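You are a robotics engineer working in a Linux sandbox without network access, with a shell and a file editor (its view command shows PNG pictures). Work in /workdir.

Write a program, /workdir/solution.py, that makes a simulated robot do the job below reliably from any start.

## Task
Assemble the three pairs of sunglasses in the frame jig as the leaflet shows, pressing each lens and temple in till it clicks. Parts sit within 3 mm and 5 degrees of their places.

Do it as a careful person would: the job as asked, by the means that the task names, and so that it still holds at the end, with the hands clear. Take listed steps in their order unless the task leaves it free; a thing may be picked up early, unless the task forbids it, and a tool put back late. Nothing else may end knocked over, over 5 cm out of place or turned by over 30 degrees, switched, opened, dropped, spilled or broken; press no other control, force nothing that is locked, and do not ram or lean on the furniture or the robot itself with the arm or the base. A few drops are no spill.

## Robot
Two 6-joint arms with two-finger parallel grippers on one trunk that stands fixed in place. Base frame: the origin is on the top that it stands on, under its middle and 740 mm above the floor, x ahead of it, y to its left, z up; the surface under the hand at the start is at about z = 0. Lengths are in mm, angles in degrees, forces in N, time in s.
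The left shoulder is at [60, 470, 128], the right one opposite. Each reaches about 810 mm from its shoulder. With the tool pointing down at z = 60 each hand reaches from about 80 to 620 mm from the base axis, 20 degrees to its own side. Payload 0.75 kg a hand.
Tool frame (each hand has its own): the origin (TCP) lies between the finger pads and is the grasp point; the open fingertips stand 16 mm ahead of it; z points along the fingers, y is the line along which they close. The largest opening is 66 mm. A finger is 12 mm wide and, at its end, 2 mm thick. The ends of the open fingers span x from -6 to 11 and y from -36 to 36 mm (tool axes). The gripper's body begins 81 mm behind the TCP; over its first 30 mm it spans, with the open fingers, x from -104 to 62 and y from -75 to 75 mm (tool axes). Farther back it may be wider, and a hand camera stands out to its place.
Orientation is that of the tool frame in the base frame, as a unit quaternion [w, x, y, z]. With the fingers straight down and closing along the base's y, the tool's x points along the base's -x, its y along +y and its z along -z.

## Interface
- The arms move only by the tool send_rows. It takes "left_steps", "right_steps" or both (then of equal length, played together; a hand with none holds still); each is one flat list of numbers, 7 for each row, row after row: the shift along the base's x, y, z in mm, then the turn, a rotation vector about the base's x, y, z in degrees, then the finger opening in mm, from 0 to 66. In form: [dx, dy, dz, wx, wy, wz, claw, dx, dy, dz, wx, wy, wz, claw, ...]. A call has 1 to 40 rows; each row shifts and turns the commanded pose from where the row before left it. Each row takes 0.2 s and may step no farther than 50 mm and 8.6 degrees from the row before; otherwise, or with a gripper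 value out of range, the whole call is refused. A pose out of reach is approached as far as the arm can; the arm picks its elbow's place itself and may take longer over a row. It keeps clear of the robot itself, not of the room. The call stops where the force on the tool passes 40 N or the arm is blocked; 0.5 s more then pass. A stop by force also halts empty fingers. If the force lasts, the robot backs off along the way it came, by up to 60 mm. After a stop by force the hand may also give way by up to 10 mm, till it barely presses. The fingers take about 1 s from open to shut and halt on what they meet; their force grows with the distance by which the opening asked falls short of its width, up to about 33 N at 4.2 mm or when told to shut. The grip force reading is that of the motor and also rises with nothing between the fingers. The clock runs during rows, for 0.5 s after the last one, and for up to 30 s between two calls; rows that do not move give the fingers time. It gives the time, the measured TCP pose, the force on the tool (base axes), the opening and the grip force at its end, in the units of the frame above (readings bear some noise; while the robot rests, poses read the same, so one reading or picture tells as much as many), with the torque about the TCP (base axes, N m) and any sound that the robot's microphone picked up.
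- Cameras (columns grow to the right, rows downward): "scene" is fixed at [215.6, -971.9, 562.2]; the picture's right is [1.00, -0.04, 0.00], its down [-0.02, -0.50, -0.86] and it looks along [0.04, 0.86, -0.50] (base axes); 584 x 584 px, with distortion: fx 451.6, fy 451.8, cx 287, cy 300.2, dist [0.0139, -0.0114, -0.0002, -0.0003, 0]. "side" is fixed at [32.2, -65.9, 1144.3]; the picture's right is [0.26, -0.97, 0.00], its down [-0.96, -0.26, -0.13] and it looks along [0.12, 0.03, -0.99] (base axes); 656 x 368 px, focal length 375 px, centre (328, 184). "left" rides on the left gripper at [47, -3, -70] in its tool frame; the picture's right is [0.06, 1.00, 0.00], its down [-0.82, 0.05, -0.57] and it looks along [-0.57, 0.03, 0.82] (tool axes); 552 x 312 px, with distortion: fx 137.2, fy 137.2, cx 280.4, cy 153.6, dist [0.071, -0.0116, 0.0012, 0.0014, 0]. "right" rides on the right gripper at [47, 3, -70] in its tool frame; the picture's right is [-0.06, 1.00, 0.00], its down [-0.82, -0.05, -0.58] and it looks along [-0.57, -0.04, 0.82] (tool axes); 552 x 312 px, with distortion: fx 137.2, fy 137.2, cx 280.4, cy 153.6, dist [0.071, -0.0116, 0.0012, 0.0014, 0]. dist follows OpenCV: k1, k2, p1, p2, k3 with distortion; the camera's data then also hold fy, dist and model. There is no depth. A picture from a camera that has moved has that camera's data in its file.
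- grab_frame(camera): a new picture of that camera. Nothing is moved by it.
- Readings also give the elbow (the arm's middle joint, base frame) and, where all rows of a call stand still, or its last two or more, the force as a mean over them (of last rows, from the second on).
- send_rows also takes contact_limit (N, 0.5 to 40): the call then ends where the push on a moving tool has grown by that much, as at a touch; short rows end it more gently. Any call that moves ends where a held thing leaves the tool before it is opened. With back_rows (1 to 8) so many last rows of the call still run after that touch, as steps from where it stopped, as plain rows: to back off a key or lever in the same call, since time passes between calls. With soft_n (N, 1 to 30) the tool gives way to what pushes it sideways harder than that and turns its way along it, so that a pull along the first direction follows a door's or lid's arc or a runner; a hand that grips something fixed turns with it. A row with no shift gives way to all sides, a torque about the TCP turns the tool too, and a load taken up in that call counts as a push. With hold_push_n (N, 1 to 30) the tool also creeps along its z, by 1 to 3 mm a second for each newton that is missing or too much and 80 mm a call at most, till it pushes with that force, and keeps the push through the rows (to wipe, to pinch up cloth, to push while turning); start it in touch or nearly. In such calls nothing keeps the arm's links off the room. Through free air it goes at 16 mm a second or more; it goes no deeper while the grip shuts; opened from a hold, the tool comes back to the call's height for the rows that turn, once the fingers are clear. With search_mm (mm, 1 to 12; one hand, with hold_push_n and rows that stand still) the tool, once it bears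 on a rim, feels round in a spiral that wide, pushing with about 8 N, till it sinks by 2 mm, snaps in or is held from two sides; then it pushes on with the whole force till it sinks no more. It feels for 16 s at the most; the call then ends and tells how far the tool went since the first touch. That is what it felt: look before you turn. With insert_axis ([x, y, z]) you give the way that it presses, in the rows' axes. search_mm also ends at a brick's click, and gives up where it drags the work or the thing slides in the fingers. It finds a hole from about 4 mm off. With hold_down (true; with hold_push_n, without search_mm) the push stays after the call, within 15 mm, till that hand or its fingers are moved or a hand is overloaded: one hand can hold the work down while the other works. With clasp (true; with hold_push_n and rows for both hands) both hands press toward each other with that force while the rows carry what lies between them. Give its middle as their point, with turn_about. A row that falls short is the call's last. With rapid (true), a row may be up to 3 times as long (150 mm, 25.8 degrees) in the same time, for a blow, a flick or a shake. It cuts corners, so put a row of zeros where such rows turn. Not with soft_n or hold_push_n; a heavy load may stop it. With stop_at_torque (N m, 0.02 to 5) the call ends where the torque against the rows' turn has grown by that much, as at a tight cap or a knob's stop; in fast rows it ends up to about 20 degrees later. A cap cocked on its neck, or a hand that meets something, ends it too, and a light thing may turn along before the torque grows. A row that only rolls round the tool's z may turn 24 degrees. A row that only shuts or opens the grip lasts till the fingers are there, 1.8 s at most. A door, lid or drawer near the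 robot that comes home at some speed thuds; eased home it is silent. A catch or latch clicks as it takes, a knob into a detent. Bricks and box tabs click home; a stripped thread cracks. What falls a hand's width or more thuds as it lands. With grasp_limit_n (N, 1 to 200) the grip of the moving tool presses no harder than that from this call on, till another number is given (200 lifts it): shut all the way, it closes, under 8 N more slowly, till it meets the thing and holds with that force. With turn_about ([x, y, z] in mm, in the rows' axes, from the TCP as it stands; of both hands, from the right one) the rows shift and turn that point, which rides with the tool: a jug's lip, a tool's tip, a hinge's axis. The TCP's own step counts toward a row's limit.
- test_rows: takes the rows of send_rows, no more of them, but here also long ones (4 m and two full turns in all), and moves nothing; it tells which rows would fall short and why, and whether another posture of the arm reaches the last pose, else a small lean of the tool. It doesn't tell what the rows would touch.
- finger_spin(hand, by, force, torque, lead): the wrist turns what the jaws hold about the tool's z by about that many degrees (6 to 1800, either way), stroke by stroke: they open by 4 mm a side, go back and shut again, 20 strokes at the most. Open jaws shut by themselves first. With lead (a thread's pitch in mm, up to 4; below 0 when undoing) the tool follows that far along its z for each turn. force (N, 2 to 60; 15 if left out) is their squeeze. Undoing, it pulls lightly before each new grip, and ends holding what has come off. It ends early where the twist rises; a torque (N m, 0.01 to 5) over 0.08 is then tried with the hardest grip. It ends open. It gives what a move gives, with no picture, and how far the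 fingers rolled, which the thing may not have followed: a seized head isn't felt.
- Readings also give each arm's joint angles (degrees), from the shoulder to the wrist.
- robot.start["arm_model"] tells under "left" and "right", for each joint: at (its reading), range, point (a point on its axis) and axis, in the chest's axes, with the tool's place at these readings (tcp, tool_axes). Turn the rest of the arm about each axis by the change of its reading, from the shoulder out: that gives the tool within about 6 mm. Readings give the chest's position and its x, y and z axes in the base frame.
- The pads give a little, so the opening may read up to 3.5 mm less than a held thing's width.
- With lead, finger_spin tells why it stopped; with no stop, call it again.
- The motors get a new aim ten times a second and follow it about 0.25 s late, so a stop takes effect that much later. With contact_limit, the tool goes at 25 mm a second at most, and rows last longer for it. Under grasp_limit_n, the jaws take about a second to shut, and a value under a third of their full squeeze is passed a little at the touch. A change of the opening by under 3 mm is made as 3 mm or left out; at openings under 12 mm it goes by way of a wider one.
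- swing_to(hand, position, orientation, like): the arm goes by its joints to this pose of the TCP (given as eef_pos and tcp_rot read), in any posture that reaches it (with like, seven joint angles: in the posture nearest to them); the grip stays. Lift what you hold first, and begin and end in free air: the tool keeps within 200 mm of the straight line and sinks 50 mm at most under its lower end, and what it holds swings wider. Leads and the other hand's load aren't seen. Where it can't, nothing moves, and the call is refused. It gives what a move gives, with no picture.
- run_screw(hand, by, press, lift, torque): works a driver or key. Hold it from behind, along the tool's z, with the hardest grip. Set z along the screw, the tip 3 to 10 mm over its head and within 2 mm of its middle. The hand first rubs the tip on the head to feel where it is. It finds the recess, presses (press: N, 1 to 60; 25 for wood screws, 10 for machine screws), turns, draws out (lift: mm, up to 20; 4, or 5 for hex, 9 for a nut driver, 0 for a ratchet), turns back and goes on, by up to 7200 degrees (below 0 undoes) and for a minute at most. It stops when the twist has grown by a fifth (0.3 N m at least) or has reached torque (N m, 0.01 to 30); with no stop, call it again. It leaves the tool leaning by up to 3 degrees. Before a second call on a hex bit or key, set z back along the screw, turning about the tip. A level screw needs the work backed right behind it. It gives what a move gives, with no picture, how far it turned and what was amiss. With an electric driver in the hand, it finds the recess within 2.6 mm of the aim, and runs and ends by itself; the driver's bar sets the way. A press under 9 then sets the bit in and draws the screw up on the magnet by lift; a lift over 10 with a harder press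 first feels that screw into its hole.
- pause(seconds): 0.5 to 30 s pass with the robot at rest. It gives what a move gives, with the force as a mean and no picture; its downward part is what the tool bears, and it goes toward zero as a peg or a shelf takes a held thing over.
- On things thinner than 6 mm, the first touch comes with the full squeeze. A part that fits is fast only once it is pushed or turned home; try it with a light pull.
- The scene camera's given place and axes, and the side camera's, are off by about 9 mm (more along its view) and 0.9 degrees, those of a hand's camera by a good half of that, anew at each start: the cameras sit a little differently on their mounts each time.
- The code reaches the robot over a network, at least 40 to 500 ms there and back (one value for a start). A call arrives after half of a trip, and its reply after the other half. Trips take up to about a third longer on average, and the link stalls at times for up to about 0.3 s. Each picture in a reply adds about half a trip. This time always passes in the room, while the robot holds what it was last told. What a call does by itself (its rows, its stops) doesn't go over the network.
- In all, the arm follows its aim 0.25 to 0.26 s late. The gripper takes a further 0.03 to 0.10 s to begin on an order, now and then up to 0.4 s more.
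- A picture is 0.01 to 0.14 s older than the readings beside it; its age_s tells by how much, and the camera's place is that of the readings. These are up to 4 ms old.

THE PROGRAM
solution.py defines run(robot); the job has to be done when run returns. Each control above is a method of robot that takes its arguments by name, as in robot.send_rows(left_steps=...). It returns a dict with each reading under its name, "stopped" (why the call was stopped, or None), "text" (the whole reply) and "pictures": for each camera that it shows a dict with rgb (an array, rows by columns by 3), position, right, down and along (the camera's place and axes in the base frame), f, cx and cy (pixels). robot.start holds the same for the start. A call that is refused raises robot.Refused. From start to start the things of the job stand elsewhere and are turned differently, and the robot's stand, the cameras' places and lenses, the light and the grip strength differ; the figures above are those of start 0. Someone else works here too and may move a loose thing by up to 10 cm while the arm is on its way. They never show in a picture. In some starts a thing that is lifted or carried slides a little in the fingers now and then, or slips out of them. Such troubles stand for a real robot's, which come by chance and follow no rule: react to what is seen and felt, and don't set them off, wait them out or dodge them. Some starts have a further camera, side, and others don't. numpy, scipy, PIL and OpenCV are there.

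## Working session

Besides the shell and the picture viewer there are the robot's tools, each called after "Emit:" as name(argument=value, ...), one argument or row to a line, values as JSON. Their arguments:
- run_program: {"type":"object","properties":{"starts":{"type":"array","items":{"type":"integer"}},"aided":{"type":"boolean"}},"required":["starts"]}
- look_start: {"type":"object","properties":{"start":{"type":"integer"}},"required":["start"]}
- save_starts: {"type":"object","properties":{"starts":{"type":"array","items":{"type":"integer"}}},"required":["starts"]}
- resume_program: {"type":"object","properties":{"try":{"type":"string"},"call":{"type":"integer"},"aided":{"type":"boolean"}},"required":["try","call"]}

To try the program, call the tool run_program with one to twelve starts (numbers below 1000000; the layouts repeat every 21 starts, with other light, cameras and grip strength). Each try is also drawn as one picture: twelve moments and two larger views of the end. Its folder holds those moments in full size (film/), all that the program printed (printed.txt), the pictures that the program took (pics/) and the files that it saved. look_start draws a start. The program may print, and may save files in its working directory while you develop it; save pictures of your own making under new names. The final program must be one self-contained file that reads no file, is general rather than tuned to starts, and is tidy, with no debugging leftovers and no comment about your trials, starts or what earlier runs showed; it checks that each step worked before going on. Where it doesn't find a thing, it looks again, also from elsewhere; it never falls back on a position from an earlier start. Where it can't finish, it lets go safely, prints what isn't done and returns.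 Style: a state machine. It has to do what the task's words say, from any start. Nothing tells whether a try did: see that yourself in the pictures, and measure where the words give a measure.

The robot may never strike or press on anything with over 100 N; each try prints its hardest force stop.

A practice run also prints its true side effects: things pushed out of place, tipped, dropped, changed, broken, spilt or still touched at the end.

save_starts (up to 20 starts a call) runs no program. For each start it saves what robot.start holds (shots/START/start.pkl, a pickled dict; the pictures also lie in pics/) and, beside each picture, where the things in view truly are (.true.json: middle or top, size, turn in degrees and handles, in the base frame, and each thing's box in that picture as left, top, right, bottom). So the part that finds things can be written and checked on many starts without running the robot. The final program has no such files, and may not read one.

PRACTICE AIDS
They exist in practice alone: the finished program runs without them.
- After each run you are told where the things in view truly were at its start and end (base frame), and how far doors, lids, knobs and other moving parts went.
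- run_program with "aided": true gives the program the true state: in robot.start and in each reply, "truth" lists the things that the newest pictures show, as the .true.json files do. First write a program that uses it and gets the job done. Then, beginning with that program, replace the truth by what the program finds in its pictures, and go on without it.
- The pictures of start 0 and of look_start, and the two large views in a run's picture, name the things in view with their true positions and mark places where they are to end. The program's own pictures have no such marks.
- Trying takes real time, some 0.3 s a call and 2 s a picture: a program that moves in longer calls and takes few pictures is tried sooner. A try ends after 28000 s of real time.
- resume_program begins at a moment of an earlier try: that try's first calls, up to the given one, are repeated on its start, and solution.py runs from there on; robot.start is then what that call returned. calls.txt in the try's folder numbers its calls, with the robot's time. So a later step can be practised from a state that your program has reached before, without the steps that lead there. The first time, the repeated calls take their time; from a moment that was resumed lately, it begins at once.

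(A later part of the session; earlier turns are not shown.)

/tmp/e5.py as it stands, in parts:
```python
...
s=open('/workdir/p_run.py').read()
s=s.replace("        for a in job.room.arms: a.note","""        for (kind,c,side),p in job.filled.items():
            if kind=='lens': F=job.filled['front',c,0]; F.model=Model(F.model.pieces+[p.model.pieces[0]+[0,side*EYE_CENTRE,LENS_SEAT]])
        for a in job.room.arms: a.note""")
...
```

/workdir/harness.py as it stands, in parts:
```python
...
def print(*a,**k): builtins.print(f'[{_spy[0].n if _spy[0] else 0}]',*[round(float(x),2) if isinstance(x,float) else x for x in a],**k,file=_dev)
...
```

```bash
cd /workdir && cat src/h_handling.py && cat src/d_arm.py
```

```text
# ---------------------------------------------------------------- looking closely

def survey(room, arm, swing):
    """Pictures of the arm's side of the workplace from above."""
    shots, arm.claw = [], OPEN
    for k, y in enumerate((40, 180, 320) if arm.sign > 0 else (-80, -210, -340, -470)):
        for x in (-110, 110)[::(-1) ** k]:
            q = first_reached(arm, [arm.viewpoint((x, y, 0), 280, -arm.sign * (90 - swing), tilt) for tilt in range(0, 50, 10)])
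            if q is not None:
                room.go(arm, q)
                shots.append(arm.look())
    return shots


def sights(room, arm, points, distance, count):
    """Joints for some free views of points, from directions well apart."""
    middle, floor, gauge = points.mean(0), room.relief(), room.gauge(arm)
    along = heading(np.linalg.svd((points - middle)[:, :2], full_matrices=False)[2][0])
    camera, options = arm.foresee(np.eye(4)), []
    for yaw, tilt, farther in itertools.product((90, 60, 120, -90, -60, -120), (-25, 0, 20, 38, 52), (1, 1.35)):
        tool = arm.viewpoint(middle, distance * farther, along + yaw, tilt)
        q = arm.joints(tool)
        if q is None:
            continue
        camera.pose = tool @ arm.camera
        rays = points + np.linspace(0.12, 0.9, 10)[:, None, None] * (camera.pose[:3, 3] - points)
        shown = np.mean(camera.shows(points) & (rays[..., 2] > floor(rays)).all(0))
        if shown > 0.5 and gauge(arm.body(q)).min() > 16:
            options.append((q, unit(camera.pose[:3, 3] - middle), 3 * shown - 2 * farther))
    chosen = []
    while options and len(chosen) < count:
        last = chosen[-1][0] if chosen else arm.q
        worth = [value - effort(last, q) / 300 + 2 * min([norm(way - other[1]) for other in chosen] + [0.8 if chosen else 0.5 * way[2]])
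                 for q, way, value in options]
        chosen.append(options.pop(int(np.argmax(worth))))
    return [q for q, _, _ in chosen]


def close_ups(room, arm, points, distance, count):
    shots = []
    for q in sights(room, arm, points, distance, count):
        room.go(arm, q)
        shots.append(arm.look())
    return shots


def held_within(tool, pose, spreads):
    """Prior for the pose of a held part, from its spreads about the pads in the tool's axes."""
    axes, lever = tool[:3, :3], pose[:3, 3] - carry(tool, PADS)
    steps = np.block([[axes, np.radians(np.cross(axes.T, lever)).T], [np.zeros((3, 3)), axes]]) * spreads
    return np.linalg.inv(steps @ steps.T)


def measure_load(room, arm, settled):
    """Measures how a part sits between the fingers. Once settled, it is taken to have slid only if that shows clearly."""
    shot, part = arm.look(), arm.load
    shots, pose = without([shot], [other for other in room.parts if other is not part]), shot.tool @ inverse(arm.grip)
    found = fit_part(part, shots, pose, held_within(shot.tool, pose, [2, 0.6, 2, 2, 4, 2]), (6, 4, 2, 1, 0.7))
    still = fit_part(part, shots, pose, held_within(shot.tool, pose, [0.2, 0.1, 0.2, 0.2, 0.4, 0.2]), (1.5, 1, 0.7))
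    print('   in hand', shot.n, found.score, still.score, found.count, arm.opening, difference(inverse(shot.tool) @ found.pose, inverse(arm.grip)))  # dev
    if still.score > found.score - 0.1 * settled:
        found = still
    arm.grip, part.pose = inverse(found.pose) @ shot.tool, found.pose
    return shot


def register(room, shot, front):
    """The small step from the jig's frame to that of the arm that took a picture of a seated front."""
    shot, = without([shot], [part for part in room.parts if part.kind == "temple" or not part.done], 2)
    shot.free &= 1 - shot.cover(SEATS, np.eye(4), 1)
    found = fit_part(front, [shot], front.pose, information(1.5, 1.5, 1.2, 0.3, 0.3, 0.3))
    print('   front', shot.n, found.score, found.count, difference(found.pose, front.pose))  # dev
    if found.score < 0.5:
        raise Setback("the front is not seen in its seat")
    return found.pose @ inverse(front.pose)


def measure_plug(room, arm, front, watched):
    """Measures how the arm holds a temple, with both cameras if it is watched; gives the step to the arm's frame."""
    temple, shots = arm.load, [arm.look()]
    temple.pose = arm.pose @ inverse(arm.grip)
    step = register(room, shots[0], front)
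    if watched:
        shot = arm.other.look()
        shot.free &= 1 - shot.cover(fingers(arm.opening), arm.pose, 3)
        shot.pose = step @ inverse(register(room, shot, front)) @ shot.pose
        shots.append(shot)
    stem = Model(temple.model.pieces[2:])
    found = fit(lambda at, reach: [group for shot in shots for group in stem.observe(shot, at, reach)],
                temple.pose, held_within(arm.pose, temple.pose, [1.5, 0.6, 1.5, 1, 2.5, 1]), (4, 2.5, 1.5, 1, 0.7))
    print('   plug', found.score, found.count, difference(found.pose, temple.pose), inverse(found.pose)[:3, :3] @ (shots[-1].pose[:3, 3] - found.pose[:3, 3]))  # dev
    arm.grip, temple.pose = inverse(found.pose) @ arm.pose, found.pose
    return step
# ---------------------------------------------------------------- an arm

class Setback(Exception):
    """A step did not go as planned and has to be tried anew."""


FRICTION_BAND = np.array([0.18, 0.6, 0.4, 0.2, 0.2, 0.2])
IDLE_BAND, LOAD_FRICTION = np.array([0.16, 0.46, 0.33, 0.14, 0.21, 0.17]), np.array([0, 0.5, 0.3, 0.3, 0, 0])
CREEP = np.array([0.17, 0.03, 0.1, 0.2, 0.2, 0.2])
JOINT_STIFFNESS = np.array([43.0, 265.0, 227.0, 78.0, 37.0, 10.4])
WEIGHT_SHARES, SAG = np.array([0.27, 0.465, 0.265]), np.array([0, 0.19, 0.11, 0.47, 0.25, 0])
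STEP_NOISE = np.array([0.04, 0.06, 0.06, 0.15, 0.07, 0.15])
OPEN, EMPTY, MID_REACH = 66.0, 1.5, 350.0


def sagging(q):
    """How far the arm's own weight turns each joint."""
    heights = [WEIGHT_SHARES @ np.array(links(np.zeros(3), q + step))[:, 2, 3] for step in np.r_[[np.zeros(6)], 0.01 * np.eye(6)]]
    return SAG * (heights[0] - heights[1:]) / 0.01


class Friction:
    """Running estimate of how the joints follow their aims.

    A joint only creeps until its aim lies beyond a lead plus or minus a band; both grow with the weight
    that it bears. Whenever the tool is told to turn, it also takes up a small unknown twist, which stays
    as long as it is only shifted.
    """

    def __init__(self):
        self.state, self.sag = np.r_[np.zeros(6), IDLE_BAND, 0, 0, 0], np.zeros(6)
        self.spread = np.diag(np.r_[0.25 * FRICTION_BAND, 0.25 * FRICTION_BAND, 0, 0, 0] ** 2)

    def band(self, sag):
        return self.state[6:12] + LOAD_FRICTION * np.abs(sag)

    def aim(self, q, way=0):
        """The aims that bring the joints to rest at q, each turning its way."""
        sag = sagging(q)
        return q + self.state[:6] - sag + way * self.band(sag)

    def disturb(self, drift, twist=0.0):
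        if twist:
            self.state[12:] = self.spread[12:] = self.spread[:, 12:] = 0
        self.spread += np.diag(np.r_[drift * FRICTION_BAND * [0.3, 1, 1, 1, 1, 0.3], 0.3 * drift * FRICTION_BAND, [twist] * 3] ** 2)

    def pull(self, gaps, twisting):
        return gaps + twisting @ self.state[12:] - self.state[:6] + self.sag

    def response(self, gaps, twisting):
        """How far the joints will move; twisting tells how a twist of the tool changes their aims."""
        pull, band = self.pull(gaps, twisting), self.band(self.sag)
        return pull - (1 - CREEP) * np.clip(pull, -band, band)

    def slack(self, gaps, twisting):
        """How far the aims could grow before the joints move."""
        return np.maximum(self.band(self.sag) - self.pull(gaps, twisting), 0)

    def learn(self, gaps, twisting, moved, noise):
        pull, band = self.pull(gaps, twisting), self.band(self.sag)
        way = np.where(np.abs(moved) > CREEP * band + 1.5 * noise, np.sign(moved), np.sign(pull) * (np.abs(pull) > band))
        share = np.where(way == 0, CREEP, 1)
        rows = np.c_[-np.diag(share), -np.diag(way * (1 - CREEP)), share[:, None] * twisting]
        gain = self.spread @ rows.T @ np.linalg.inv(rows @ self.spread @ rows.T + np.diag(noise**2))
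        self.state += gain @ (moved - share * pull + way * (1 - CREEP) * band)
        self.state[6:12] = np.clip(self.state[6:12], 0.3 * IDLE_BAND, 3 * IDLE_BAND)
        self.spread -= gain @ rows @ self.spread


class Arm:
    """One arm with its camera. Poses are true ones in the jig's frame, joints are as they are read."""

    def __init__(self, robot, side):
        self.robot, self.side, self.sign = robot, side, 1 if side == "left" else -1
        start = robot.start
        self.shoulder = np.add(start["chest position"], start["arm_model"][side]["point"][1])
        self.mount, self.offsets, self.friction = shift(-MID_REACH), np.zeros(6), Friction()
        self.claw, self.load, self.grip, self.other, self.clicked = OPEN, None, np.eye(4), None, False
        self.note(start)
        self.command, self.adrift = self.read_pose, True
        self.view = Shot(start["pictures"][side])
        self.read_camera = self.camera = inverse(self.read_pose) @ self.view.pose

    def note(self, reply):
        w, x, y, z = reply[self.side + "_tcp_rot"]
        self.read_pose = frame(Rotation.from_quat([x, y, z, w]).as_matrix(), reply[self.side + "_eef_pos"])
        q = backward(self.shoulder, self.read_pose)
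        angles = np.delete(reply[self.side + "_joint angles"], 2) * np.where([1, 0, 0, 1, 0, 1], -self.sign, 1)
        slopes = jacobian(self.shoulder, q)
        self.q = q + np.linalg.solve(slopes.T @ slopes + 0.7 * np.eye(6), 0.7 * np.clip(angles - q, -0.5, 0.5))
        self.opening, self.reply, self.friction.sag = reply[self.side + "_grip_width"], reply, sagging(self.q)

    def hear(self, reply):
        self.note(reply)
        self.other.note(reply)
        self.clicked |= any(sound in str(reply.get("heard")) for sound in ("snap", "click"))

    def place(self, q):
        return self.mount @ forward(self.shoulder, q + self.offsets)

    @property
    def pose(self):
        return self.place(self.q)

    @property
    def aim(self):
        return backward(self.shoulder, self.command)

    def joints(self, pose):
        """Joints for a pose; None where it is out of reach."""
        q = backward(self.shoulder, inverse(self.mount) @ pose)
        if q is None or (q - self.offsets < JOINT_LOW).any() or (q - self.offsets > JOINT_HIGH).any():
            return None
        return q - self.offsets

    def reach(self, pose):
        q = self.joints(pose)
        if q is None:
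            raise Setback(f"the {self.side} arm cannot reach that far")
        return q

    def bulk(self, q):
        """Points on the hand's body and the forearm."""
        elbow, _, tool = links(self.shoulder, q + self.offsets)
        return carry(self.mount, np.r_[carry(tool, HAND_SKIN), carry(elbow @ ry(q[2] - 90), FOREARM_SKIN)])

    def body(self, q):
        """Points on the forearm, the hand, its fingers and its load."""
        points = finger_skin(self.claw if self.load is None else self.opening)
        if self.load is not None:
            points = np.r_[points, carry(inverse(self.grip), self.load.spine)]
        return np.r_[self.bulk(q), carry(self.place(q), points)]

    def anchor(self):
        """Gives the arm an absolute goal where it is, so that its commanded pose is known exactly."""
        goal = forward(self.shoulder, self.friction.aim(self.q))
        x, y, z, w = Rotation.from_matrix(goal[:3, :3]).as_quat().tolist()
        try:
            self.hear(self.robot.swing_to(hand=self.side, position=goal[:3, 3].tolist(), orientation=[w, x, y, z],
                                          like=self.reply[self.side + "_joint angles"]))
            self.command, self.adrift = self.read_pose if self.reply["stopped"] else goal, False
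        except self.robot.Refused:
            pass

    def send(self, commands, **options):
        """Sends one row for each commanded pose; tells whether all of them ran."""
        for first in range(0, len(commands), 40):
            poses = [self.command, *commands[first:first + 40]]
            rows = [float(v) for a, b in zip(poses, poses[1:]) for v in (*difference(b, a), self.claw)]
            self.hear(self.robot.send_rows(**{self.side + "_steps": rows}, **options))
            if self.reply["stopped"] or "out of reach" in self.reply["text"]:
                self.command, self.adrift = self.read_pose, True
                return False
            self.command = poses[-1]
        return True

    def play(self, aims, **options):
        return self.send([forward(self.shoulder, aim) for aim in aims], **options)

    def paced(self, aims, length=45.0, angle=8.2):
        """The aims with as many between them as the limits of a row ask for."""
        rows, last = [], self.aim
        for aim in aims:
            ways = [forward(self.shoulder, q) for q in np.linspace(last, aim, 9)]
            longest = np.max([(norm(step[:3]) / length, norm(step[3:]) / angle)
                              for step in map(difference, ways[1:], ways)])
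            rows += list(np.linspace(last, aim, int(8 * longest) + 2)[1:])
            last = aim
        return rows

    def drive(self, aims, length=45.0):
        self.friction.disturb(0.06, 0.25)
        if not self.play(self.paced(aims, length)):
            raise Setback(f"the {self.side} arm was stopped on its way")

    def travel(self, waypoints):
        """A quick move by the joints through free air."""
        before = [self.q, *waypoints][-2]
        way = np.sign(waypoints[-1] - before) * (np.abs(waypoints[-1] - before) > FRICTION_BAND)
        aims = [self.friction.aim(q) for q in waypoints[:-1]] + [self.friction.aim(waypoints[-1], way)]
        self.drive(np.repeat(aims, 2, axis=0), 45.0 if self.load is None else 32.0)
        self.friction.disturb(0.15)
        self.learn_from(before, 0.35 * FRICTION_BAND + 0.1)

    def learn_from(self, before, noise):
        twisting = np.linalg.inv(jacobian(self.shoulder, self.q))[:, 3:]
        self.friction.learn(self.aim - before, twisting, self.q - before, noise)

    def line(self, goal, pace):
        """Joints along the straight way to a pose, and the way each joint turns there."""
        poses = between(self.pose, goal, steps_needed(self.pose, goal, pace, pace / 2))
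        path = np.array([self.q] + [self.reach(pose) for pose in poses])
        return path, np.clip(np.diff(path, axis=0) * len(poses) / 0.04, -1, 1)

    def glide(self, goal, pace=6.0, force=None):
        """A straight move in which each joint's aim leads it by its friction, ending in a push if one is given."""
        path, ways = self.line(goal, pace)
        aims = list(map(self.friction.aim, path, [ways[0], *ways]))
        if force is not None:
            aims += list(aims[-1] + np.linspace(0, 1, 2 + int(norm(force) / 3))[1:, None] * self.strain(force))
        self.drive(aims + aims[-1:])
        if force is None:
            self.learn_from(path[0], 0.2 * FRICTION_BAND + 0.06)

    def descend(self, goal, point, tolerance=1.5):
        """Glides down to a pose, if need be anew, till a point on the tool is near its place and the shoulder leads."""
        for again in (True, True, True, False):
            shoulder = self.q[1]
            self.glide(goal)
            miss = carry(goal, point) - carry(self.pose, point)
            print('   descend', miss, difference(goal, self.pose)[3:], self.q[1] - shoulder)  # dev
            if not again or (norm(miss * [1, 1, 0.35]) < tolerance and self.q[1] > shoulder + 0.08):
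                return
            self.glide(raised(goal, 16))

    def strain(self, force):
        """The turn of the joints' aims with which the fingertips exert a force."""
        slopes = jacobian(self.shoulder, self.q)
        levers = slopes[:3] + np.radians(np.cross(slopes[3:].T, FINGERTIP * self.read_pose[:3, 2])).T
        return np.degrees(np.degrees(levers.T @ (force @ self.mount[:3, :3])) / 1000 / JOINT_STIFFNESS)

    def pressing(self, step):
        """Presses down harder and harder till a click is heard, yielding each force."""
        base = self.friction.aim(self.q, self.line(raised(self.pose, -1), 6)[1][-1])
        for force in range(step, 33, step):
            if self.clicked or not self.play(self.paced([base + self.strain(np.array([0, 0, -force]))] * 3)):
                return
            yield force

    def relax(self):
        """Puts each aim in the middle of its joint's band, so that the arm neither presses nor creeps."""
        self.drive([self.friction.aim(self.q)])

    def inch(self, point, miss, weights=(1, 1, 0.3), free=True):
        """One small shift of the command, chosen so that a point on the tool makes up for a miss.

        The shoulder is kept bearing on its friction, so that the tool can go on sinking evenly.
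        """
        aiming = np.linalg.inv(jacobian(self.shoulder, self.aim))
        slopes = np.array([carry(self.place(self.q + 0.01 * step), point) for step in np.eye(6)]).T
        slopes = 100 * (slopes - carry(self.pose, point)[:, None])
        before, gaps, random = self.q, self.aim - self.q, np.random.default_rng(0)
        best = np.zeros(3)
        for spread in (10, 4, 1.5, 0.5, 0.15):
            shifts = np.r_[[best], best + random.normal(0, spread, (2000, 3))]
            ahead = gaps + shifts @ aiming[:, :3].T
            moves, slack = self.friction.response(ahead, aiming[:, 3:]), self.friction.slack(ahead, aiming[:, 3:])
            cost = norm(np.c_[(moves @ slopes.T - miss) * weights, 0.05 * shifts, 0.12 * moves * norm(slopes.T), 6 * slack[:, 1]])
            best = shifts[np.where(norm(shifts) > 1.1, cost, np.inf).argmin()]
        if not self.send([shift(*best) @ self.command] * 2):
            raise Setback(f"the {self.side} arm was stopped on its way")
        if free:
            self.friction.disturb(0.04)
            self.friction.learn(self.aim - before, aiming[:, 3:], self.q - before, STEP_NOISE)

    def sink(self, point, goal, step=1.2):
        """Lowers a point on the tool in small steps, steering it over a goal, till it is there or bears on something."""
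        miss, stalls = goal - carry(self.pose, point), 0
        for _ in range(16):
            if miss[2] > -0.5 or norm(miss[:2]) > 3 or stalls == 2:
                break
            self.inch(point, np.maximum(miss, [-np.inf, -np.inf, min(-step, miss[2] / 3)]), free=miss[2] < -2.5)
            before, miss = miss, goal - carry(self.pose, point)
            stalls += -2.5 < miss[2] < before[2] + 0.3
        return miss

    def lower(self, goal, point, height, tolerance):
        """Brings a point on the tool down to its place at a pose, from some height on in small steps."""
        for _ in range(4):
            self.descend(raised(goal, height), point)
            miss = self.sink(point, carry(goal, point))
            print('   sunk', miss)  # dev
            if norm(miss[:2]) < tolerance:
                return
            self.glide(raised(goal, height + 16))
        raise Setback(f"the {self.side} arm cannot be steered finely enough")

    def set_claw(self, claw, rows=3, **options):
        """Opens or shuts the fingers while the arm stands still."""
        self.claw = claw
        self.send([self.command] * rows, **options)

    def look(self):
        """A picture with the fingers masked out."""
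        shot = Shot(self.robot.grab_frame(camera=self.side)["pictures"][self.side])
        shot.q, shot.opening, shot.tool = self.q, self.opening, self.pose
        shot.pose = shot.tool @ self.camera
        shot.free &= 1 - shot.cover(fingers(self.opening), shot.tool, 2)
        return shot

    def foresee(self, tool):
        """The camera as it would stand with the tool in a pose, and what its fingers would leave free."""
        shot = copy.copy(self.view)
        shot.pose = tool @ self.camera
        shot.free = self.view.free & 1 - shot.cover(fingers(self.claw if self.load is None else self.opening), tool, 2)
        return shot

    def viewpoint(self, target, distance, yaw, tilt=0.0, lean=0.0):
        """Tool pose from which the camera has a clear sight of a point."""
        return shift(*target) @ rz(yaw) @ DOWN @ ry(-tilt) @ rx(lean) @ shift(*[0.1 * distance, 0, -distance] - self.camera[:3, 3])
```

```bash
cd /workdir && awk -F'[][]' '$2>=498 && $2<=569' runs/037_start15/dev.txt | cut -c1-210; echo; awk -F'[][]' '$2>=736 && $2<=896' runs/037_start7/dev.txt | grep -vE "^\[[0-9]+\] +(F|in) " | cut -c1-200 | head -70
```

```text
[498]    inspect black temple -1 [492, 494, 496, 498] 0.9 [-184.02 -177.7     3.18] moved 6.94
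[498]    known 0.65 -0.24 -1
[498] CHOOSE t 839.1 cpu 46.44
[498] PLAN t 839.1 cpu 46.44
[498]    for the red pair's left temple : assemble red temple 1 [-163.45  -53.71    2.45] right cost 0.4 open 22.16 [ -0.   -14.47  44.92] [ 0.    0.92 -0.39] []
[498] PICK t 839.1 cpu 46.46
[500]    hover 500 0.93 114 [ 0.2   1.27  0.33 -0.15  0.13 -0.01]
[501]    descend [-0.84  0.75 -1.38] [-0.09  0.39  0.28] 1.99
[502]    down [ 0.   -0.36  0.06] 0.75
[503]    shut 6.5
[505]    in hand 505 0.9 0.9 88 6.5 [ 1.18 -0.07 -3.74  0.23  2.13 -0.04]
[505] PLUG_IN t 850.9 cpu 46.85
[507]    in hand 507 0.93 0.97 87 6.5 [ 0.76 -0.19 -1.08 -0.75  0.65 -0.43]
[507]    front 507 0.0 0 [0. 0. 0. 0. 0. 0.]
[507] SETBACK the front is not seen in its seat ['    mouth = register(room, self.check_load(arm), front) @ socket', '            ~~~~~~~~^^^^^^^^^^^^^^^^^^^^^^^^^^^^^^^^^^^']
[507] RECOVER t 857.5 cpu 46.97
[509] SET_DOWN t 860.3 cpu 46.99
[509]    place [-145.   -160.62    3.33] 120.0
[511]    in hand 511 0.77 0.77 90 6.5 [ 2.52  0.   -4.25  0.09  1.51 -0.17]
[516] CHOOSE t 877.4 cpu 48.53
[516] INSPECT t 877.4 cpu 48.53
[524]    inspect red temple 1 [518, 520, 522, 524] 0.93 [-185.51 -101.22    2.78] moved 5.25
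[524]    known 1.84 0.14 -1
[524] CHOOSE t 897.1 cpu 49.39
[524] PLAN t 897.1 cpu 49.39
[524]    for the red pair's left temple : assemble red temple 1 [-185.51 -101.22    2.78] right cost 0.0 open 22.16 [ -0.   -13.7   46.57] [ 0.    0.87 -0.5 ] []
[524] PICK t 897.1 cpu 49.4
[526]    hover 526 0.89 115 [-0.01  0.34 -0.19 -0.23 -0.04  0.31]
[527]    descend [0.43 1.1  0.27] [0.28 0.07 0.2 ] 2.17
[528]    down [ 0.16 -0.51  0.04] 0.4
[529]    shut 6.5
[531]    in hand 531 0.98 0.9 93 6.3 [ 2.06 -0.24 -2.1  -0.29  0.5  -0.32]
[531] PLUG_IN t 911.9 cpu 49.83
[533]    in hand 533 0.98 0.99 95 6.3 [-0.29  0.05  2.61 -0.85 -1.8  -0.3 ]
[533]    front 533 1.0 9 [-0.45  0.08  0.02  0.    0.02  0.  ]
[535]    descend [0.85 0.74 0.56] [ 0.12  0.1  -0.07] 1.03
[540]    front 540 0.97 59 [-0.61 -0.05  0.    0.02  0.04  0.03]
[541]    front 541 0.95 168 [-0.31 -0.95  0.06 -0.38  0.31 -0.05]
[541]    plug 0.99 183 [-0.41  1.29 -0.41 -0.05  0.47  2.07] [-120.04   23.45   38.91]
[541]    over [ 0.34 -1.07 -5.93  0.63 -0.79 -1.96]
[545]    mouth [-0.72 -0.44 -0.48]
[548]    in hand 548 0.99 0.99 94 6.3 [-0.02 -0.34 -0.06 -0.4  -0.55 -0.58]
[549]    descend [-0.03  0.2   0.82] [-0.17  0.16  0.31] 1.33
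[552]    front 552 0.96 58 [-0.5  -0.16  0.15 -0.06 -0.02  0.05]
[553]    front 553 0.94 164 [-0.23 -0.96  0.02 -0.38  0.24 -0.16]
[553]    plug 0.99 187 [-0.16 -0.09 -0.07 -0.43  0.17  0.41] [-119.66   20.91   38.92]
[553]    over [ 0.61  0.83 -6.94  0.49 -0.2  -0.17]
[557]    mouth [ 0.27  0.42 -0.19]
[558]    in [-0.41 -0.91  0.37]
[559]    in [-0.51 -0.8  -0.73]
[560]    in [-0.63 -0.76 -1.03]
[561]    F 3 [-0.96 -1.56 -4.45 -0.36  0.23 -0.24] [4.1, 3.8, 5.5] 6.3 False
[562]    F 6 [-1.19 -1.81 -4.67 -0.44  0.51 -0.35] [-1.1, -0.1, 9.2] 6.3 False
[563]    F 9 [-1.12 -1.94 -4.77 -0.47  0.39 -0.24] [-2.1, -1.4, 11.2] 6.3 False
[564]    F 12 [-1.16 -1.97 -4.88 -0.52  0.16 -0.11] [4.8, 4.5, 14.9] 6.3 False
[565]    >> t=956.5 heard: snap
[565]    F 15 [-1.27 -1.99 -5.48 -0.4   0.25 -0.17] [2.4, 6.5, 14.3] 6.3 True
[569] DONE the red pair's left temple
[569] CHOOSE t 962.2 cpu 50.7
[569] PLAN t 962.2 cpu 50.7
[569]    for the brown pair's left temple : assemble brown temple 1 [ 167.85 -296.9     2.37] right cost 0.4 open 22.16 [ -0.   -14.47  44.92] [ 0.    0.92 -0.39] []
[569] PICK t 962.2 cpu 50.72

[736] DONE the brown pair's right temple
[736] CHOOSE t 1455.2 cpu 54.82
[736] PLAN t 1455.2 cpu 54.83
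[736]    for the black pair's right temple : assemble black temple -1 [  89.99 -430.23    2.78] right cost 0.0 open 22.16 [ -0.   -13.37  46.57] [ 0.    0.87 -0.5 ] []
[736] PICK t 1455.2 cpu 54.84
[740]    hover 740 0.99 122 [ 0.54  0.06  0.36  0.24 -0.02 -0.12]
[741]    descend [0.11 1.14 0.34] [-0.01  0.18  0.18] 2.53
[742]    down [-1.92 -0.37 -1.86] 2.16
[743]    shut 6.5
[745] PLUG_IN t 1477.2 cpu 55.42
[747]    front 747 0.98 102 [ 0.82 -0.49  0.56 -0.25 -0.17 -0.04]
[749]    descend [ 0.17 -0.27  0.06] [ 0.12 -0.11 -0.04] 1.93
[753]    front 753 0.99 75 [ 0.96 -0.34  0.08 -0.25 -0.   -0.03]
[754]    front 754 0.92 158 [-0.05 -0.62  0.55 -0.35  0.18  0.2 ]
[754]    plug 0.98 161 [-0.25  1.2  -0.91  0.57  0.33 -1.71] [-118.21   64.2    42.  ]
[754]    over [ 0.35 -1.2  -6.37 -0.31 -0.26  1.57]
[760]    mouth [-0.2   0.29 -0.05]
[770]    descend [ 2.91 -0.21  0.79] [-0.11  0.01 -0.46] 2.33
[772]    descend [-0.05  1.1   1.2 ] [-0.09  0.1   0.06] 2.25
[776]    front 776 0.97 91 [ 0.8   0.35 -0.34 -0.29 -0.09 -0.17]
[777]    front 777 0.93 158 [ 0.17  0.27  0.49 -0.34  0.16  0.26]
[777]    plug 0.97 165 [ 0.04 -0.21 -0.03 -0.43 -0.06 -0.6 ] [-116.59   66.52   40.33]
[777]    over [-0.06  1.04 -6.99  0.61 -0.25  0.49]
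[781]    mouth [-1.46 -0.39  0.11]
[785]    descend [-1.27  0.08  0.03] [0.08 0.03 0.08] 2.1
[793]    front 793 0.98 90 [ 1.25  0.25  0.07 -0.17 -0.   -0.18]
[794]    front 794 0.93 159 [ 0.4  -0.05  0.27 -0.35  0.06  0.15]
[794]    plug 0.97 168 [ 0.09 -0.03 -0.04 -0.27 -0.03 -0.17] [-116.13   66.05   40.7 ]
[794]    over [ 0.14  0.04 -6.83  0.79  0.06  0.21]
[800]    mouth [-0.85  0.19 -0.41]
[804]    descend [ 1.24 -1.27 -0.21] [-0.12  0.04 -0.15] 2.42
[806]    descend [0.51 0.88 0.22] [ 0.05 -0.07  0.06] 1.94
[810]    front 810 0.98 86 [ 0.99 -0.25 -0.21 -0.28 -0.08 -0.07]
[811]    front 811 0.92 162 [ 0.33  0.01  0.49 -0.35  0.1   0.13]
[811]    plug 0.97 163 [-0.05 -0.25  0.   -0.19  0.06  0.2 ] [-117.06   66.89   39.3 ]
[811]    over [-0.82  0.02 -5.93  0.76 -0.67 -0.23]
[814]    mouth [-0.27 -0.05 -0.43]
[824]    descend [ 1.02 -0.12 -0.45] [-0.02 -0.13  0.07] 2.33
[830]    front 830 0.97 87 [ 0.94 -0.48 -0.17 -0.25 -0.06 -0.11]
[831]    front 831 0.94 159 [ 0.5   0.02  0.39 -0.38  0.2   0.03]
[831]    plug 0.97 167 [ 0.05 -0.79  0.01 -0.6  -0.07  0.1 ] [-117.51   66.98   39.06]
[831]    over [-1.33  0.06 -6.4   1.11 -0.54 -0.42]
[835]    mouth [-0.9  -0.5  -0.31]
[839]    descend [-2.39 -0.81 -0.12] [-0.3   0.13  0.1 ] 2.77
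[841]    descend [-0.18 -0.98 -0.43] [-0.29  0.19 -0.26] 2.25
[846]    front 846 0.97 92 [ 0.75  0.33  0.02 -0.23 -0.15 -0.23]
[847]    front 847 0.94 158 [ 0.13  0.04  0.3  -0.34  0.22  0.2 ]
[847]    plug 0.96 162 [ 0.09 -0.05  0.02  0.07 -0.08 -0.37] [-116.66   68.45   37.33]
[847]    over [-0.74  0.84 -7.08 -0.2  -0.15 -0.2 ]
[854]    mouth [-1.45 -0.72  0.25]
[858]    descend [ 1.7  -0.48 -0.26] [-0.25 -0.09 -0.39] 2.33
[860]    descend [-1.18 -0.9  -1.3 ] [-0.05  0.33 -0.2 ] 2.14
[862]    descend [ 0.41 -0.74 -0.34] [-0.18 -0.01 -0.27] 2.45
[867]    front 867 0.95 89 [ 1.08  0.41  0.02 -0.25 -0.14 -0.17]
[868]    front 868 0.94 163 [ 0.16 -0.11  0.33 -0.28  0.06  0.26]
[868]    plug 0.96 164 [-0.34  0.58 -0.02 -0.07  0.26  0.04] [-115.1   67.8   37.2]
[868]    over [ 0.91 -0.04 -6.89  0.08 -0.57 -0.24]
[871]    mouth [-0.3   0.71 -0.29]
[881]    descend [-0.89 -0.47 -0.34] [-0.35  0.32 -0.15] 2.3
[886]    front 886 0.95 89 [ 0.83 -0.16 -0.11 -0.26 -0.04 -0.07]
[887]    front 887 0.94 164 [ 0.19 -0.52  0.27 -0.34  0.18  0.1 ]
[887]    plug 0.97 159 [ 0.16 -0.3   0.04 -0.15 -0.11  0.15] [-116.14   67.39   38.38]
[887]    over [-0.46 -0.32 -7.2   0.44  0.09 -0.28]
[893]    mouth [0.56 0.63 0.13]
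[896] SETBACK the temple did not click ['  File "solution.py", line 1707, in run', '    state = state()']
[896] RECOVER t 1700.6 cpu 57.92
```

```bash
cd /workdir && for s in 7 15; do echo == $s; grep -E "   (over|mouth|in \[|F ) *|DONE.*temple|did not click" runs/037_start$s/dev.txt | awk '/   over/{go=1} go' | python3 -c "
import sys,re
out=[];cur=''
for l in sys.stdin:
    n=re.match(r'\[(\d+)\]',l).group(1)
    v=re.findall(r'\[([-\d\. ]+)\]',l)
    f=lambda s,k=3:'('+','.join('%.1f'%float(x) for x in s.split()[:k])+')'
    if 'DONE' in l or 'SETBACK' in l: print(cur,'=>',l.split(']',1)[1][:40].strip()); cur=''
    elif ' over' in l:
        if cur: print(cur)
        cur=n+' '; k=0
    elif ' mouth' in l: cur+='m'+f(v[1])
    elif ' in [' in l: cur+=' i'+f(v[1])
    elif ' F ' in l:
        k+=1
        if k<=2 or 'True' in l: cur+=' F'+l.split()[2]+f(v[1])
print(cur)
"; done
```

```text
== 7
522 m(0.2,-0.1,-1.5) i(-0.6,-0.6,-0.6) i(-0.6,-0.6,-1.0) i(-0.4,-0.6,-1.4) F3(0.2,-0.5,-4.5) F6(0.3,-0.4,-4.8) F18(-0.2,-1.2,-6.1) => DONE the red pair's left temple
563 m(0.8,0.8,0.5)
577 m(0.3,0.0,0.2) i(-0.8,-0.6,-0.1) i(-0.5,-0.5,-0.9) i(-0.5,-0.3,-1.1) F3(-0.5,-1.1,-4.4) F6(-0.7,-1.3,-4.6) F18(0.0,-1.5,-6.0) => DONE the brown pair's left temple
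632 m(-0.3,-0.5,-1.2) i(-0.3,0.1,1.1) i(-0.6,-0.3,-2.4) F3(0.1,-0.5,-4.2) F6(0.1,-0.6,-4.5) F15(-0.1,-1.6,-5.6) => DONE the black pair's left temple
672 m(0.1,0.2,1.2) i(-0.4,-0.3,-1.7) i(-0.5,-0.3,-3.5) F3(-0.1,0.0,-4.0) F6(0.2,0.2,-4.2) F12(0.1,-0.5,-5.3) => DONE the red pair's right temple
706 
718 m(-0.1,-0.1,0.2) i(0.1,-0.6,0.2) i(0.3,-0.9,-2.0) i(0.2,-0.5,-3.1) F3(0.7,-0.9,-4.2) F6(0.8,-0.7,-4.3) F15(0.8,-1.0,-5.6) => DONE the brown pair's right temple
754 m(-0.2,0.3,-0.1) i(0.3,-0.3,0.0) i(0.5,0.4,-0.2) i(0.7,1.0,-0.3) F3(0.9,1.4,-0.3) F6(0.9,1.5,-0.3)
777 m(-1.5,-0.4,0.1)
794 m(-0.8,0.2,-0.4)
811 m(-0.3,-0.1,-0.4) i(0.4,-0.2,0.0) i(0.7,0.4,-0.1) i(0.8,1.0,-0.3) F3(0.9,1.4,-0.4) F6(0.9,1.5,-0.4)
831 m(-0.9,-0.5,-0.3)
847 m(-1.4,-0.7,0.2)
868 m(-0.3,0.7,-0.3) i(0.2,-0.4,0.2) i(0.0,-0.4,-0.7) i(0.2,-0.1,-0.7) F3(0.1,-0.0,-0.8) F6(0.1,-0.1,-0.9)
887 m(0.6,0.6,0.1) => SETBACK the temple did not click ['  Fi
932 m(-0.0,0.3,0.2) i(0.1,-0.2,-1.0) i(0.2,0.2,-0.9) i(0.3,0.6,-0.7) F3(0.4,1.0,-0.7) F6(-0.4,-0.9,-4.3) F15(-0.4,-1.4,-5.5) => DONE the black pair's right temple

== 15
541 m(-0.7,-0.4,-0.5)
553 m(0.3,0.4,-0.2) i(-0.4,-0.9,0.4) i(-0.5,-0.8,-0.7) i(-0.6,-0.8,-1.0) F3(-1.0,-1.6,-4.5) F6(-1.2,-1.8,-4.7) F15(-1.3,-2.0,-5.5) => DONE the red pair's left temple
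 => SETBACK the front is not seen in its se
617 m(-0.6,0.0,1.4) i(0.6,-0.2,-0.7) i(0.6,0.1,-2.7) F3(0.5,0.1,-4.4) F6(0.4,0.0,-4.6) F12(0.7,-0.3,-5.5) => DONE the brown pair's left temple
651 m(-0.2,0.4,0.6) i(0.4,-0.3,0.3) i(0.5,-0.0,-0.4) i(0.8,0.2,-0.5) F3(-0.0,-0.5,-3.7) F6(-0.0,-0.6,-4.0) F15(0.1,-1.3,-5.1) => DONE the black pair's left temple
686 m(-0.6,-0.8,-0.2)
698 m(-0.4,-0.3,-0.4) i(0.6,0.0,0.9) i(0.6,0.4,0.1) i(1.0,1.0,0.1) F3(1.4,1.1,-0.2) F6(1.5,0.9,-0.3)
716 m(0.1,-0.1,0.2) i(0.1,0.1,-0.2) i(-0.5,-0.3,-1.4) i(-0.6,-0.6,-3.0) F3(-0.6,-0.5,-4.5) F6(-0.4,-0.5,-4.7) F12(-0.9,-0.9,-5.8) => DONE the red pair's right temple
752 m(-0.5,0.2,1.5) i(0.4,-0.6,-1.1) i(0.5,-0.5,-1.3) i(0.4,-0.3,-1.4) F3(0.5,-0.3,-1.4) F6(0.9,-1.1,-4.6) F15(0.6,-1.1,-6.0) => DONE the brown pair's right temple
787 
799 m(-1.2,-0.6,-0.2)
817 m(0.0,-0.3,-0.2) i(0.6,-0.2,0.5) i(1.0,-0.1,-0.4) i(0.3,0.5,-1.5) F3(0.1,-0.2,-4.3) F6(-0.2,-0.3,-4.5) F12(0.3,-1.0,-5.7) => DONE the black pair's right temple
```

```bash
cd /workdir && cat src/b_models.py | sed -n 1,150p
```

```text
# ---------------------------------------------------------------- shapes of the things

def oval(harmonics, angles):
    """Points of a closed curve given by the Fourier terms of its radius."""
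    radius = harmonics[0] + sum(c * np.cos(k * angles) + s * np.sin(k * angles)
                                for k, (c, s) in enumerate(harmonics[1:], 1))
    return np.c_[radius * np.cos(angles), radius * np.sin(angles)]


def level(points, height):
    return np.c_[points, np.full(len(points), height)]


def prism(profile, ys):
    """Corners of an (x, z) profile drawn out along y."""
    return np.array([(x, y, z) for y in ys for x, z in profile], float)


def tube(sections):
    """Convex pieces between a row of cross-sections."""
    return [np.r_[a, b] for a, b in zip(sections, sections[1:])]


def mirrored(pieces, side):
    return [piece * [1, side, 1] for piece in pieces]


def skin(xs, ys, zs, spacing):
    """Points on the faces of a box."""
    points = box(*[np.linspace(a, b, int(np.ceil((b - a) / spacing)) + 1) for a, b in (xs, ys, zs)])
    return points[((points == points.min(0)) | (points == points.max(0))).any(1)]


# The jig's frame: origin at mat level under the middle station, x towards the fronts' top edge.
JIG_TOP, EYE_CENTRE = 12.0, 34.5
STATIONS = {"red": 80.0, "brown": 0.0, "black": -80.0}
LENS_COLOURS = {"red": "grey", "brown": "orange", "black": "green"}
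PRINTED_EYE = (27.67, (0, 0.72), (-2.32, -0.37), (-1.57, 0.01), (-0.89, 0.01), (0.47, -0.12), (0.28, 0.08), (0.1, 0))
JIG_PLATE = box((-125.3, 122.7), (-97, 97), (0, JIG_TOP))
SEATS = [box((station - 1, station + 23), (65 * side, 78 * side), (JIG_TOP, 20))
         for station in STATIONS.values() for side in (1, -1)]

POST_TOP, POSTS = 23.3, box((-76, 0, 76), (-37, 37), [0])
TRAY = [box((-105, 105), (-68, 68), (0, 6))] + [box((-10, 10), (-10, 10), (6, POST_TOP)) + post for post in POSTS]
REST = [box((-115, 115), (-80, 80), (0, 6.5))] + [box((-108, 108), (y - 3.5, y + 3.5), (6, 18)) for y in (-58, -11, 11, 58)]
HOLDER = [box((-100, 100), (-40, 40), (0, 34))]
LEAFLET, LEAFLET_LEAN = [box((0, 8), (-210, 210), (0, 290)), box((0, 60), (-130, 130), (0, 290))], 22.0
TRUNK = [box((-80, 62), (-62, 62), (0, 40)), box((-80, 35), (-35, 35), (0, 700))]
PEDESTAL = [box((-200, 102), (-102, 102), (0, 14)), box((-60, 60), (-60, 60), (0, 170))]
NEIGHBOURS = [box((-250, 900), (-900, -605), (0, 250)), box((-150, 900), (470, 900), (0, 170)), box((430, 900), (-900, 900), (0, 900))]


def printed_lines():
    angles = np.linspace(0, 2 * np.pi, 44, endpoint=False)
    ring, ahead = oval(PRINTED_EYE, angles), oval(PRINTED_EYE, angles + 0.01)
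    points, tangents = [], []
    for station, side in itertools.product(STATIONS.values(), (-1, 1)):
        points.append(level((ring + [station, EYE_CENTRE]) * [1, side], JIG_TOP))
        tangents.append(level(unit(ahead - ring) * [1, side], 0))
    return np.concatenate(points), np.concatenate(tangents)


# A front lies on its face, its left eye at +y. A lens has the axes of its front.
EYE = (20.08, (-0.6, 0.71), (-2.73, -0.43), (-1.29, -0.03), (-0.74, 0.12), (0.55, -0.14), (0.44, 0.08), (0.14, 0))
AROUND = np.linspace(0, 2 * np.pi, 29)
RIM_TOP, LENS_SEAT, LENS_THICKNESS, SOCKET_MOUTH = 5.7, 2.0, 2.5, np.array([10.9, 66.4, 11.8])


def eye_ring(outward):
    """The edge of the left eye's opening, moved outward by some millimetres."""
    normals = unit(oval(EYE, AROUND + 0.01) - oval(EYE, AROUND - 0.01))[:, ::-1] * [1, -1]
    return oval(EYE, AROUND) + normals * np.reshape(outward, (-1, 1))


def front_pieces():
    wall = 6.46 + 0.98 * np.cos(AROUND) + 0.28 * np.cos(2 * AROUND) - 0.19 * np.cos(3 * AROUND)
    profile = [(0, 0.7), (0.9, 0), (wall - 1, 0), (wall, 3.1), (wall, 4.8),
               (wall - 0.85, RIM_TOP), (1.8, RIM_TOP), (0, 2.4)]
    rim = np.stack([level(eye_ring(outward) + [0, EYE_CENTRE], z) for outward, z in profile], 1)
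    bridge = [prism([(x + 3 * np.cos(a), 3 + 3.6 * np.sin(a)) for a in np.radians(np.arange(0, 360, 45))], [y])
              for x, y in ((11.2, 0), (10.9, 4), (9.5, 9.5))]
    hinge = [box((5.6, 16.2), (62.5, 70.3), (0, SOCKET_MOUTH[2])), box((5.6, 16.2), (60, 62.5), (0, 6.5))]
    nose_pad = np.array([(-4.9, 8.9, 10.5), (-9.1, 12.2, 8.3), (-0.5, 6.9, 7.3), (-9, 9.8, 7.5), (0, 9.5, 5), (-15, 14, 5)])
    half = tube(rim) + tube(bridge) + hinge + [nose_pad]
    return half + mirrored(half, -1)


def front_spine():
    half = np.r_[level(eye_ring(3.3)[1:] + [0, EYE_CENTRE], 3), [(11, 2.5, 3), (11, 66.5, 3), (11, 66.5, 8)]]
    return np.r_[half, half * [1, -1, 1]]


def lens_pieces(side):
    ring = eye_ring(0.6)
    return mirrored([np.r_[level(ring, 0), level(ring, LENS_THICKNESS)]], side)


def lens_spine(side):
    return level(np.r_[eye_ring(-3)[1:], 0.65 * eye_ring(0)[1::2]] * [1, side], 1.2)


# A temple stands on its plug, its hook towards -x. Knots of the right one: x, y, z, half width, half thickness.
TEMPLE = np.array([(0, 0, 11.2, 4.1, 1.8), (0, 0.15, 34.2, 3.75, 1.7), (0, 0.6, 54.2, 3.3, 1.65), (0, 1.3, 71.2, 2.9, 1.6),
                   (0, 2.15, 84.2, 2.6, 1.55), (-0.6, 2.95, 93.2, 2.45, 1.5), (-2.55, 3.8, 101.2, 2.4, 1.55),
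                   (-5.95, 4.8, 109.2, 2.4, 1.6), (-11.05, 6, 117.2, 2.7, 1.65), (-17.55, 7.25, 125.2, 3.1, 1.7),
                   (-24.65, 8.8, 133.2, 3.6, 1.8), (-34.4, 11.05, 144, 3.55, 1.6)])
PLUG_LENGTH = 6.0


def temple_pieces(side):
    across = unit(np.gradient(TEMPLE[:, :3] * [1, 0, 1], axis=0))[:, ::-1] * [1, 0, -1]
    octagon = [(1, 0.7), (0.78, 1), (-0.78, 1), (-1, 0.7), (-1, -0.7), (-0.78, -1), (0.78, -1), (1, -0.7)]
    arm = np.stack([TEMPLE[:, :3] + u * across * TEMPLE[:, 3:4] + v * TEMPLE[:, 4:] * [0, 1, 0] for u, v in octagon], 1)
    metal = [box((-2.8, 2.8), (-1.3, 1.3), (0, PLUG_LENGTH)), box((-4.3, 4.3), (-2.3, 2.3), (PLUG_LENGTH, TEMPLE[0, 2]))]
    return mirrored(metal + tube(arm), -side)


def temple_spine(side):
    heights = np.arange(1.5, 144, 3.5)
    return np.stack([np.interp(heights, np.r_[0, TEMPLE[:, 2]], np.r_[0, TEMPLE[:, k]]) for k in range(3)], 1) * [1, -side, 1]


# The hand, in the tool's frame.
FINGERTIP, SHUT_OVERLAP, PAD_MIDDLE = 16.9, 2.1, 3.6
FINGER = [
    np.r_[box((-1.44, 8.58), (-0.13, 1.82), [FINGERTIP]),
          [(-31.2, 8.29, -65.8), (13.2, 8.29, -65.8), (18.7, 23.92, -33.7), (-15.4, 23.92, -29.8), (14.6, 23.92, -65.8)]],
    prism([(17.7, -58.7), (21.2, -58.0), (23.9, -56.4), (25.4, -54.8), (26.5, -52.9), (27.1, -50.8),
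           (27.4, -48.3), (26.9, -45.5), (25.4, -42.5), (16.6, -33.2)], (12, 26.51)),
    box((-0.4, 19.6), (12, 26.51), (-71.8, -54.8)),
]
FINGER_SKIN = np.r_[
    np.concatenate([skin((-1.5 - 0.36 * back, 8.6 + 0.2 * back), (0.1 * back, 1.8 + 0.47 * back),
                         (FINGERTIP - back,) * 2, 3.5 + 0.2 * back) for back in (0, 3, 7, 12, 18, 26, 35, 45)]),
    skin((-31, 28), (8, 27), (-70, -38), 16), skin((-26, 26), (0, 42), (-84, -68), 18)]
HAND_BOXES = [((-30, 30), (-75, 75), (-111, -81)), ((30, 62), (-14, 14), (-96, -64)),
              ((-106, -52), (-23, 23), (-145, -95)), ((-52, -30), (-18, 18), (-145, -111)),
              ((-30, 30), (-30, 30), (-222, -111))]
HAND_SKIN = np.concatenate([skin(*limits, 16) for limits in HAND_BOXES])
FOREARM_SKIN = skin((40, FOREARM), (-32, 32), (-25, 25), 26)


def fingers(opening):
    half = (opening if opening > 0.3 else -SHUT_OVERLAP) / 2
    return [(piece + [0, half, 0]) * [1, side, 1] for side in (1, -1) for piece in FINGER]


def finger_skin(opening):
    half = FINGER_SKIN + [0, opening / 2, 0]
    return np.r_[half, half * [1, -1, 1]]
```

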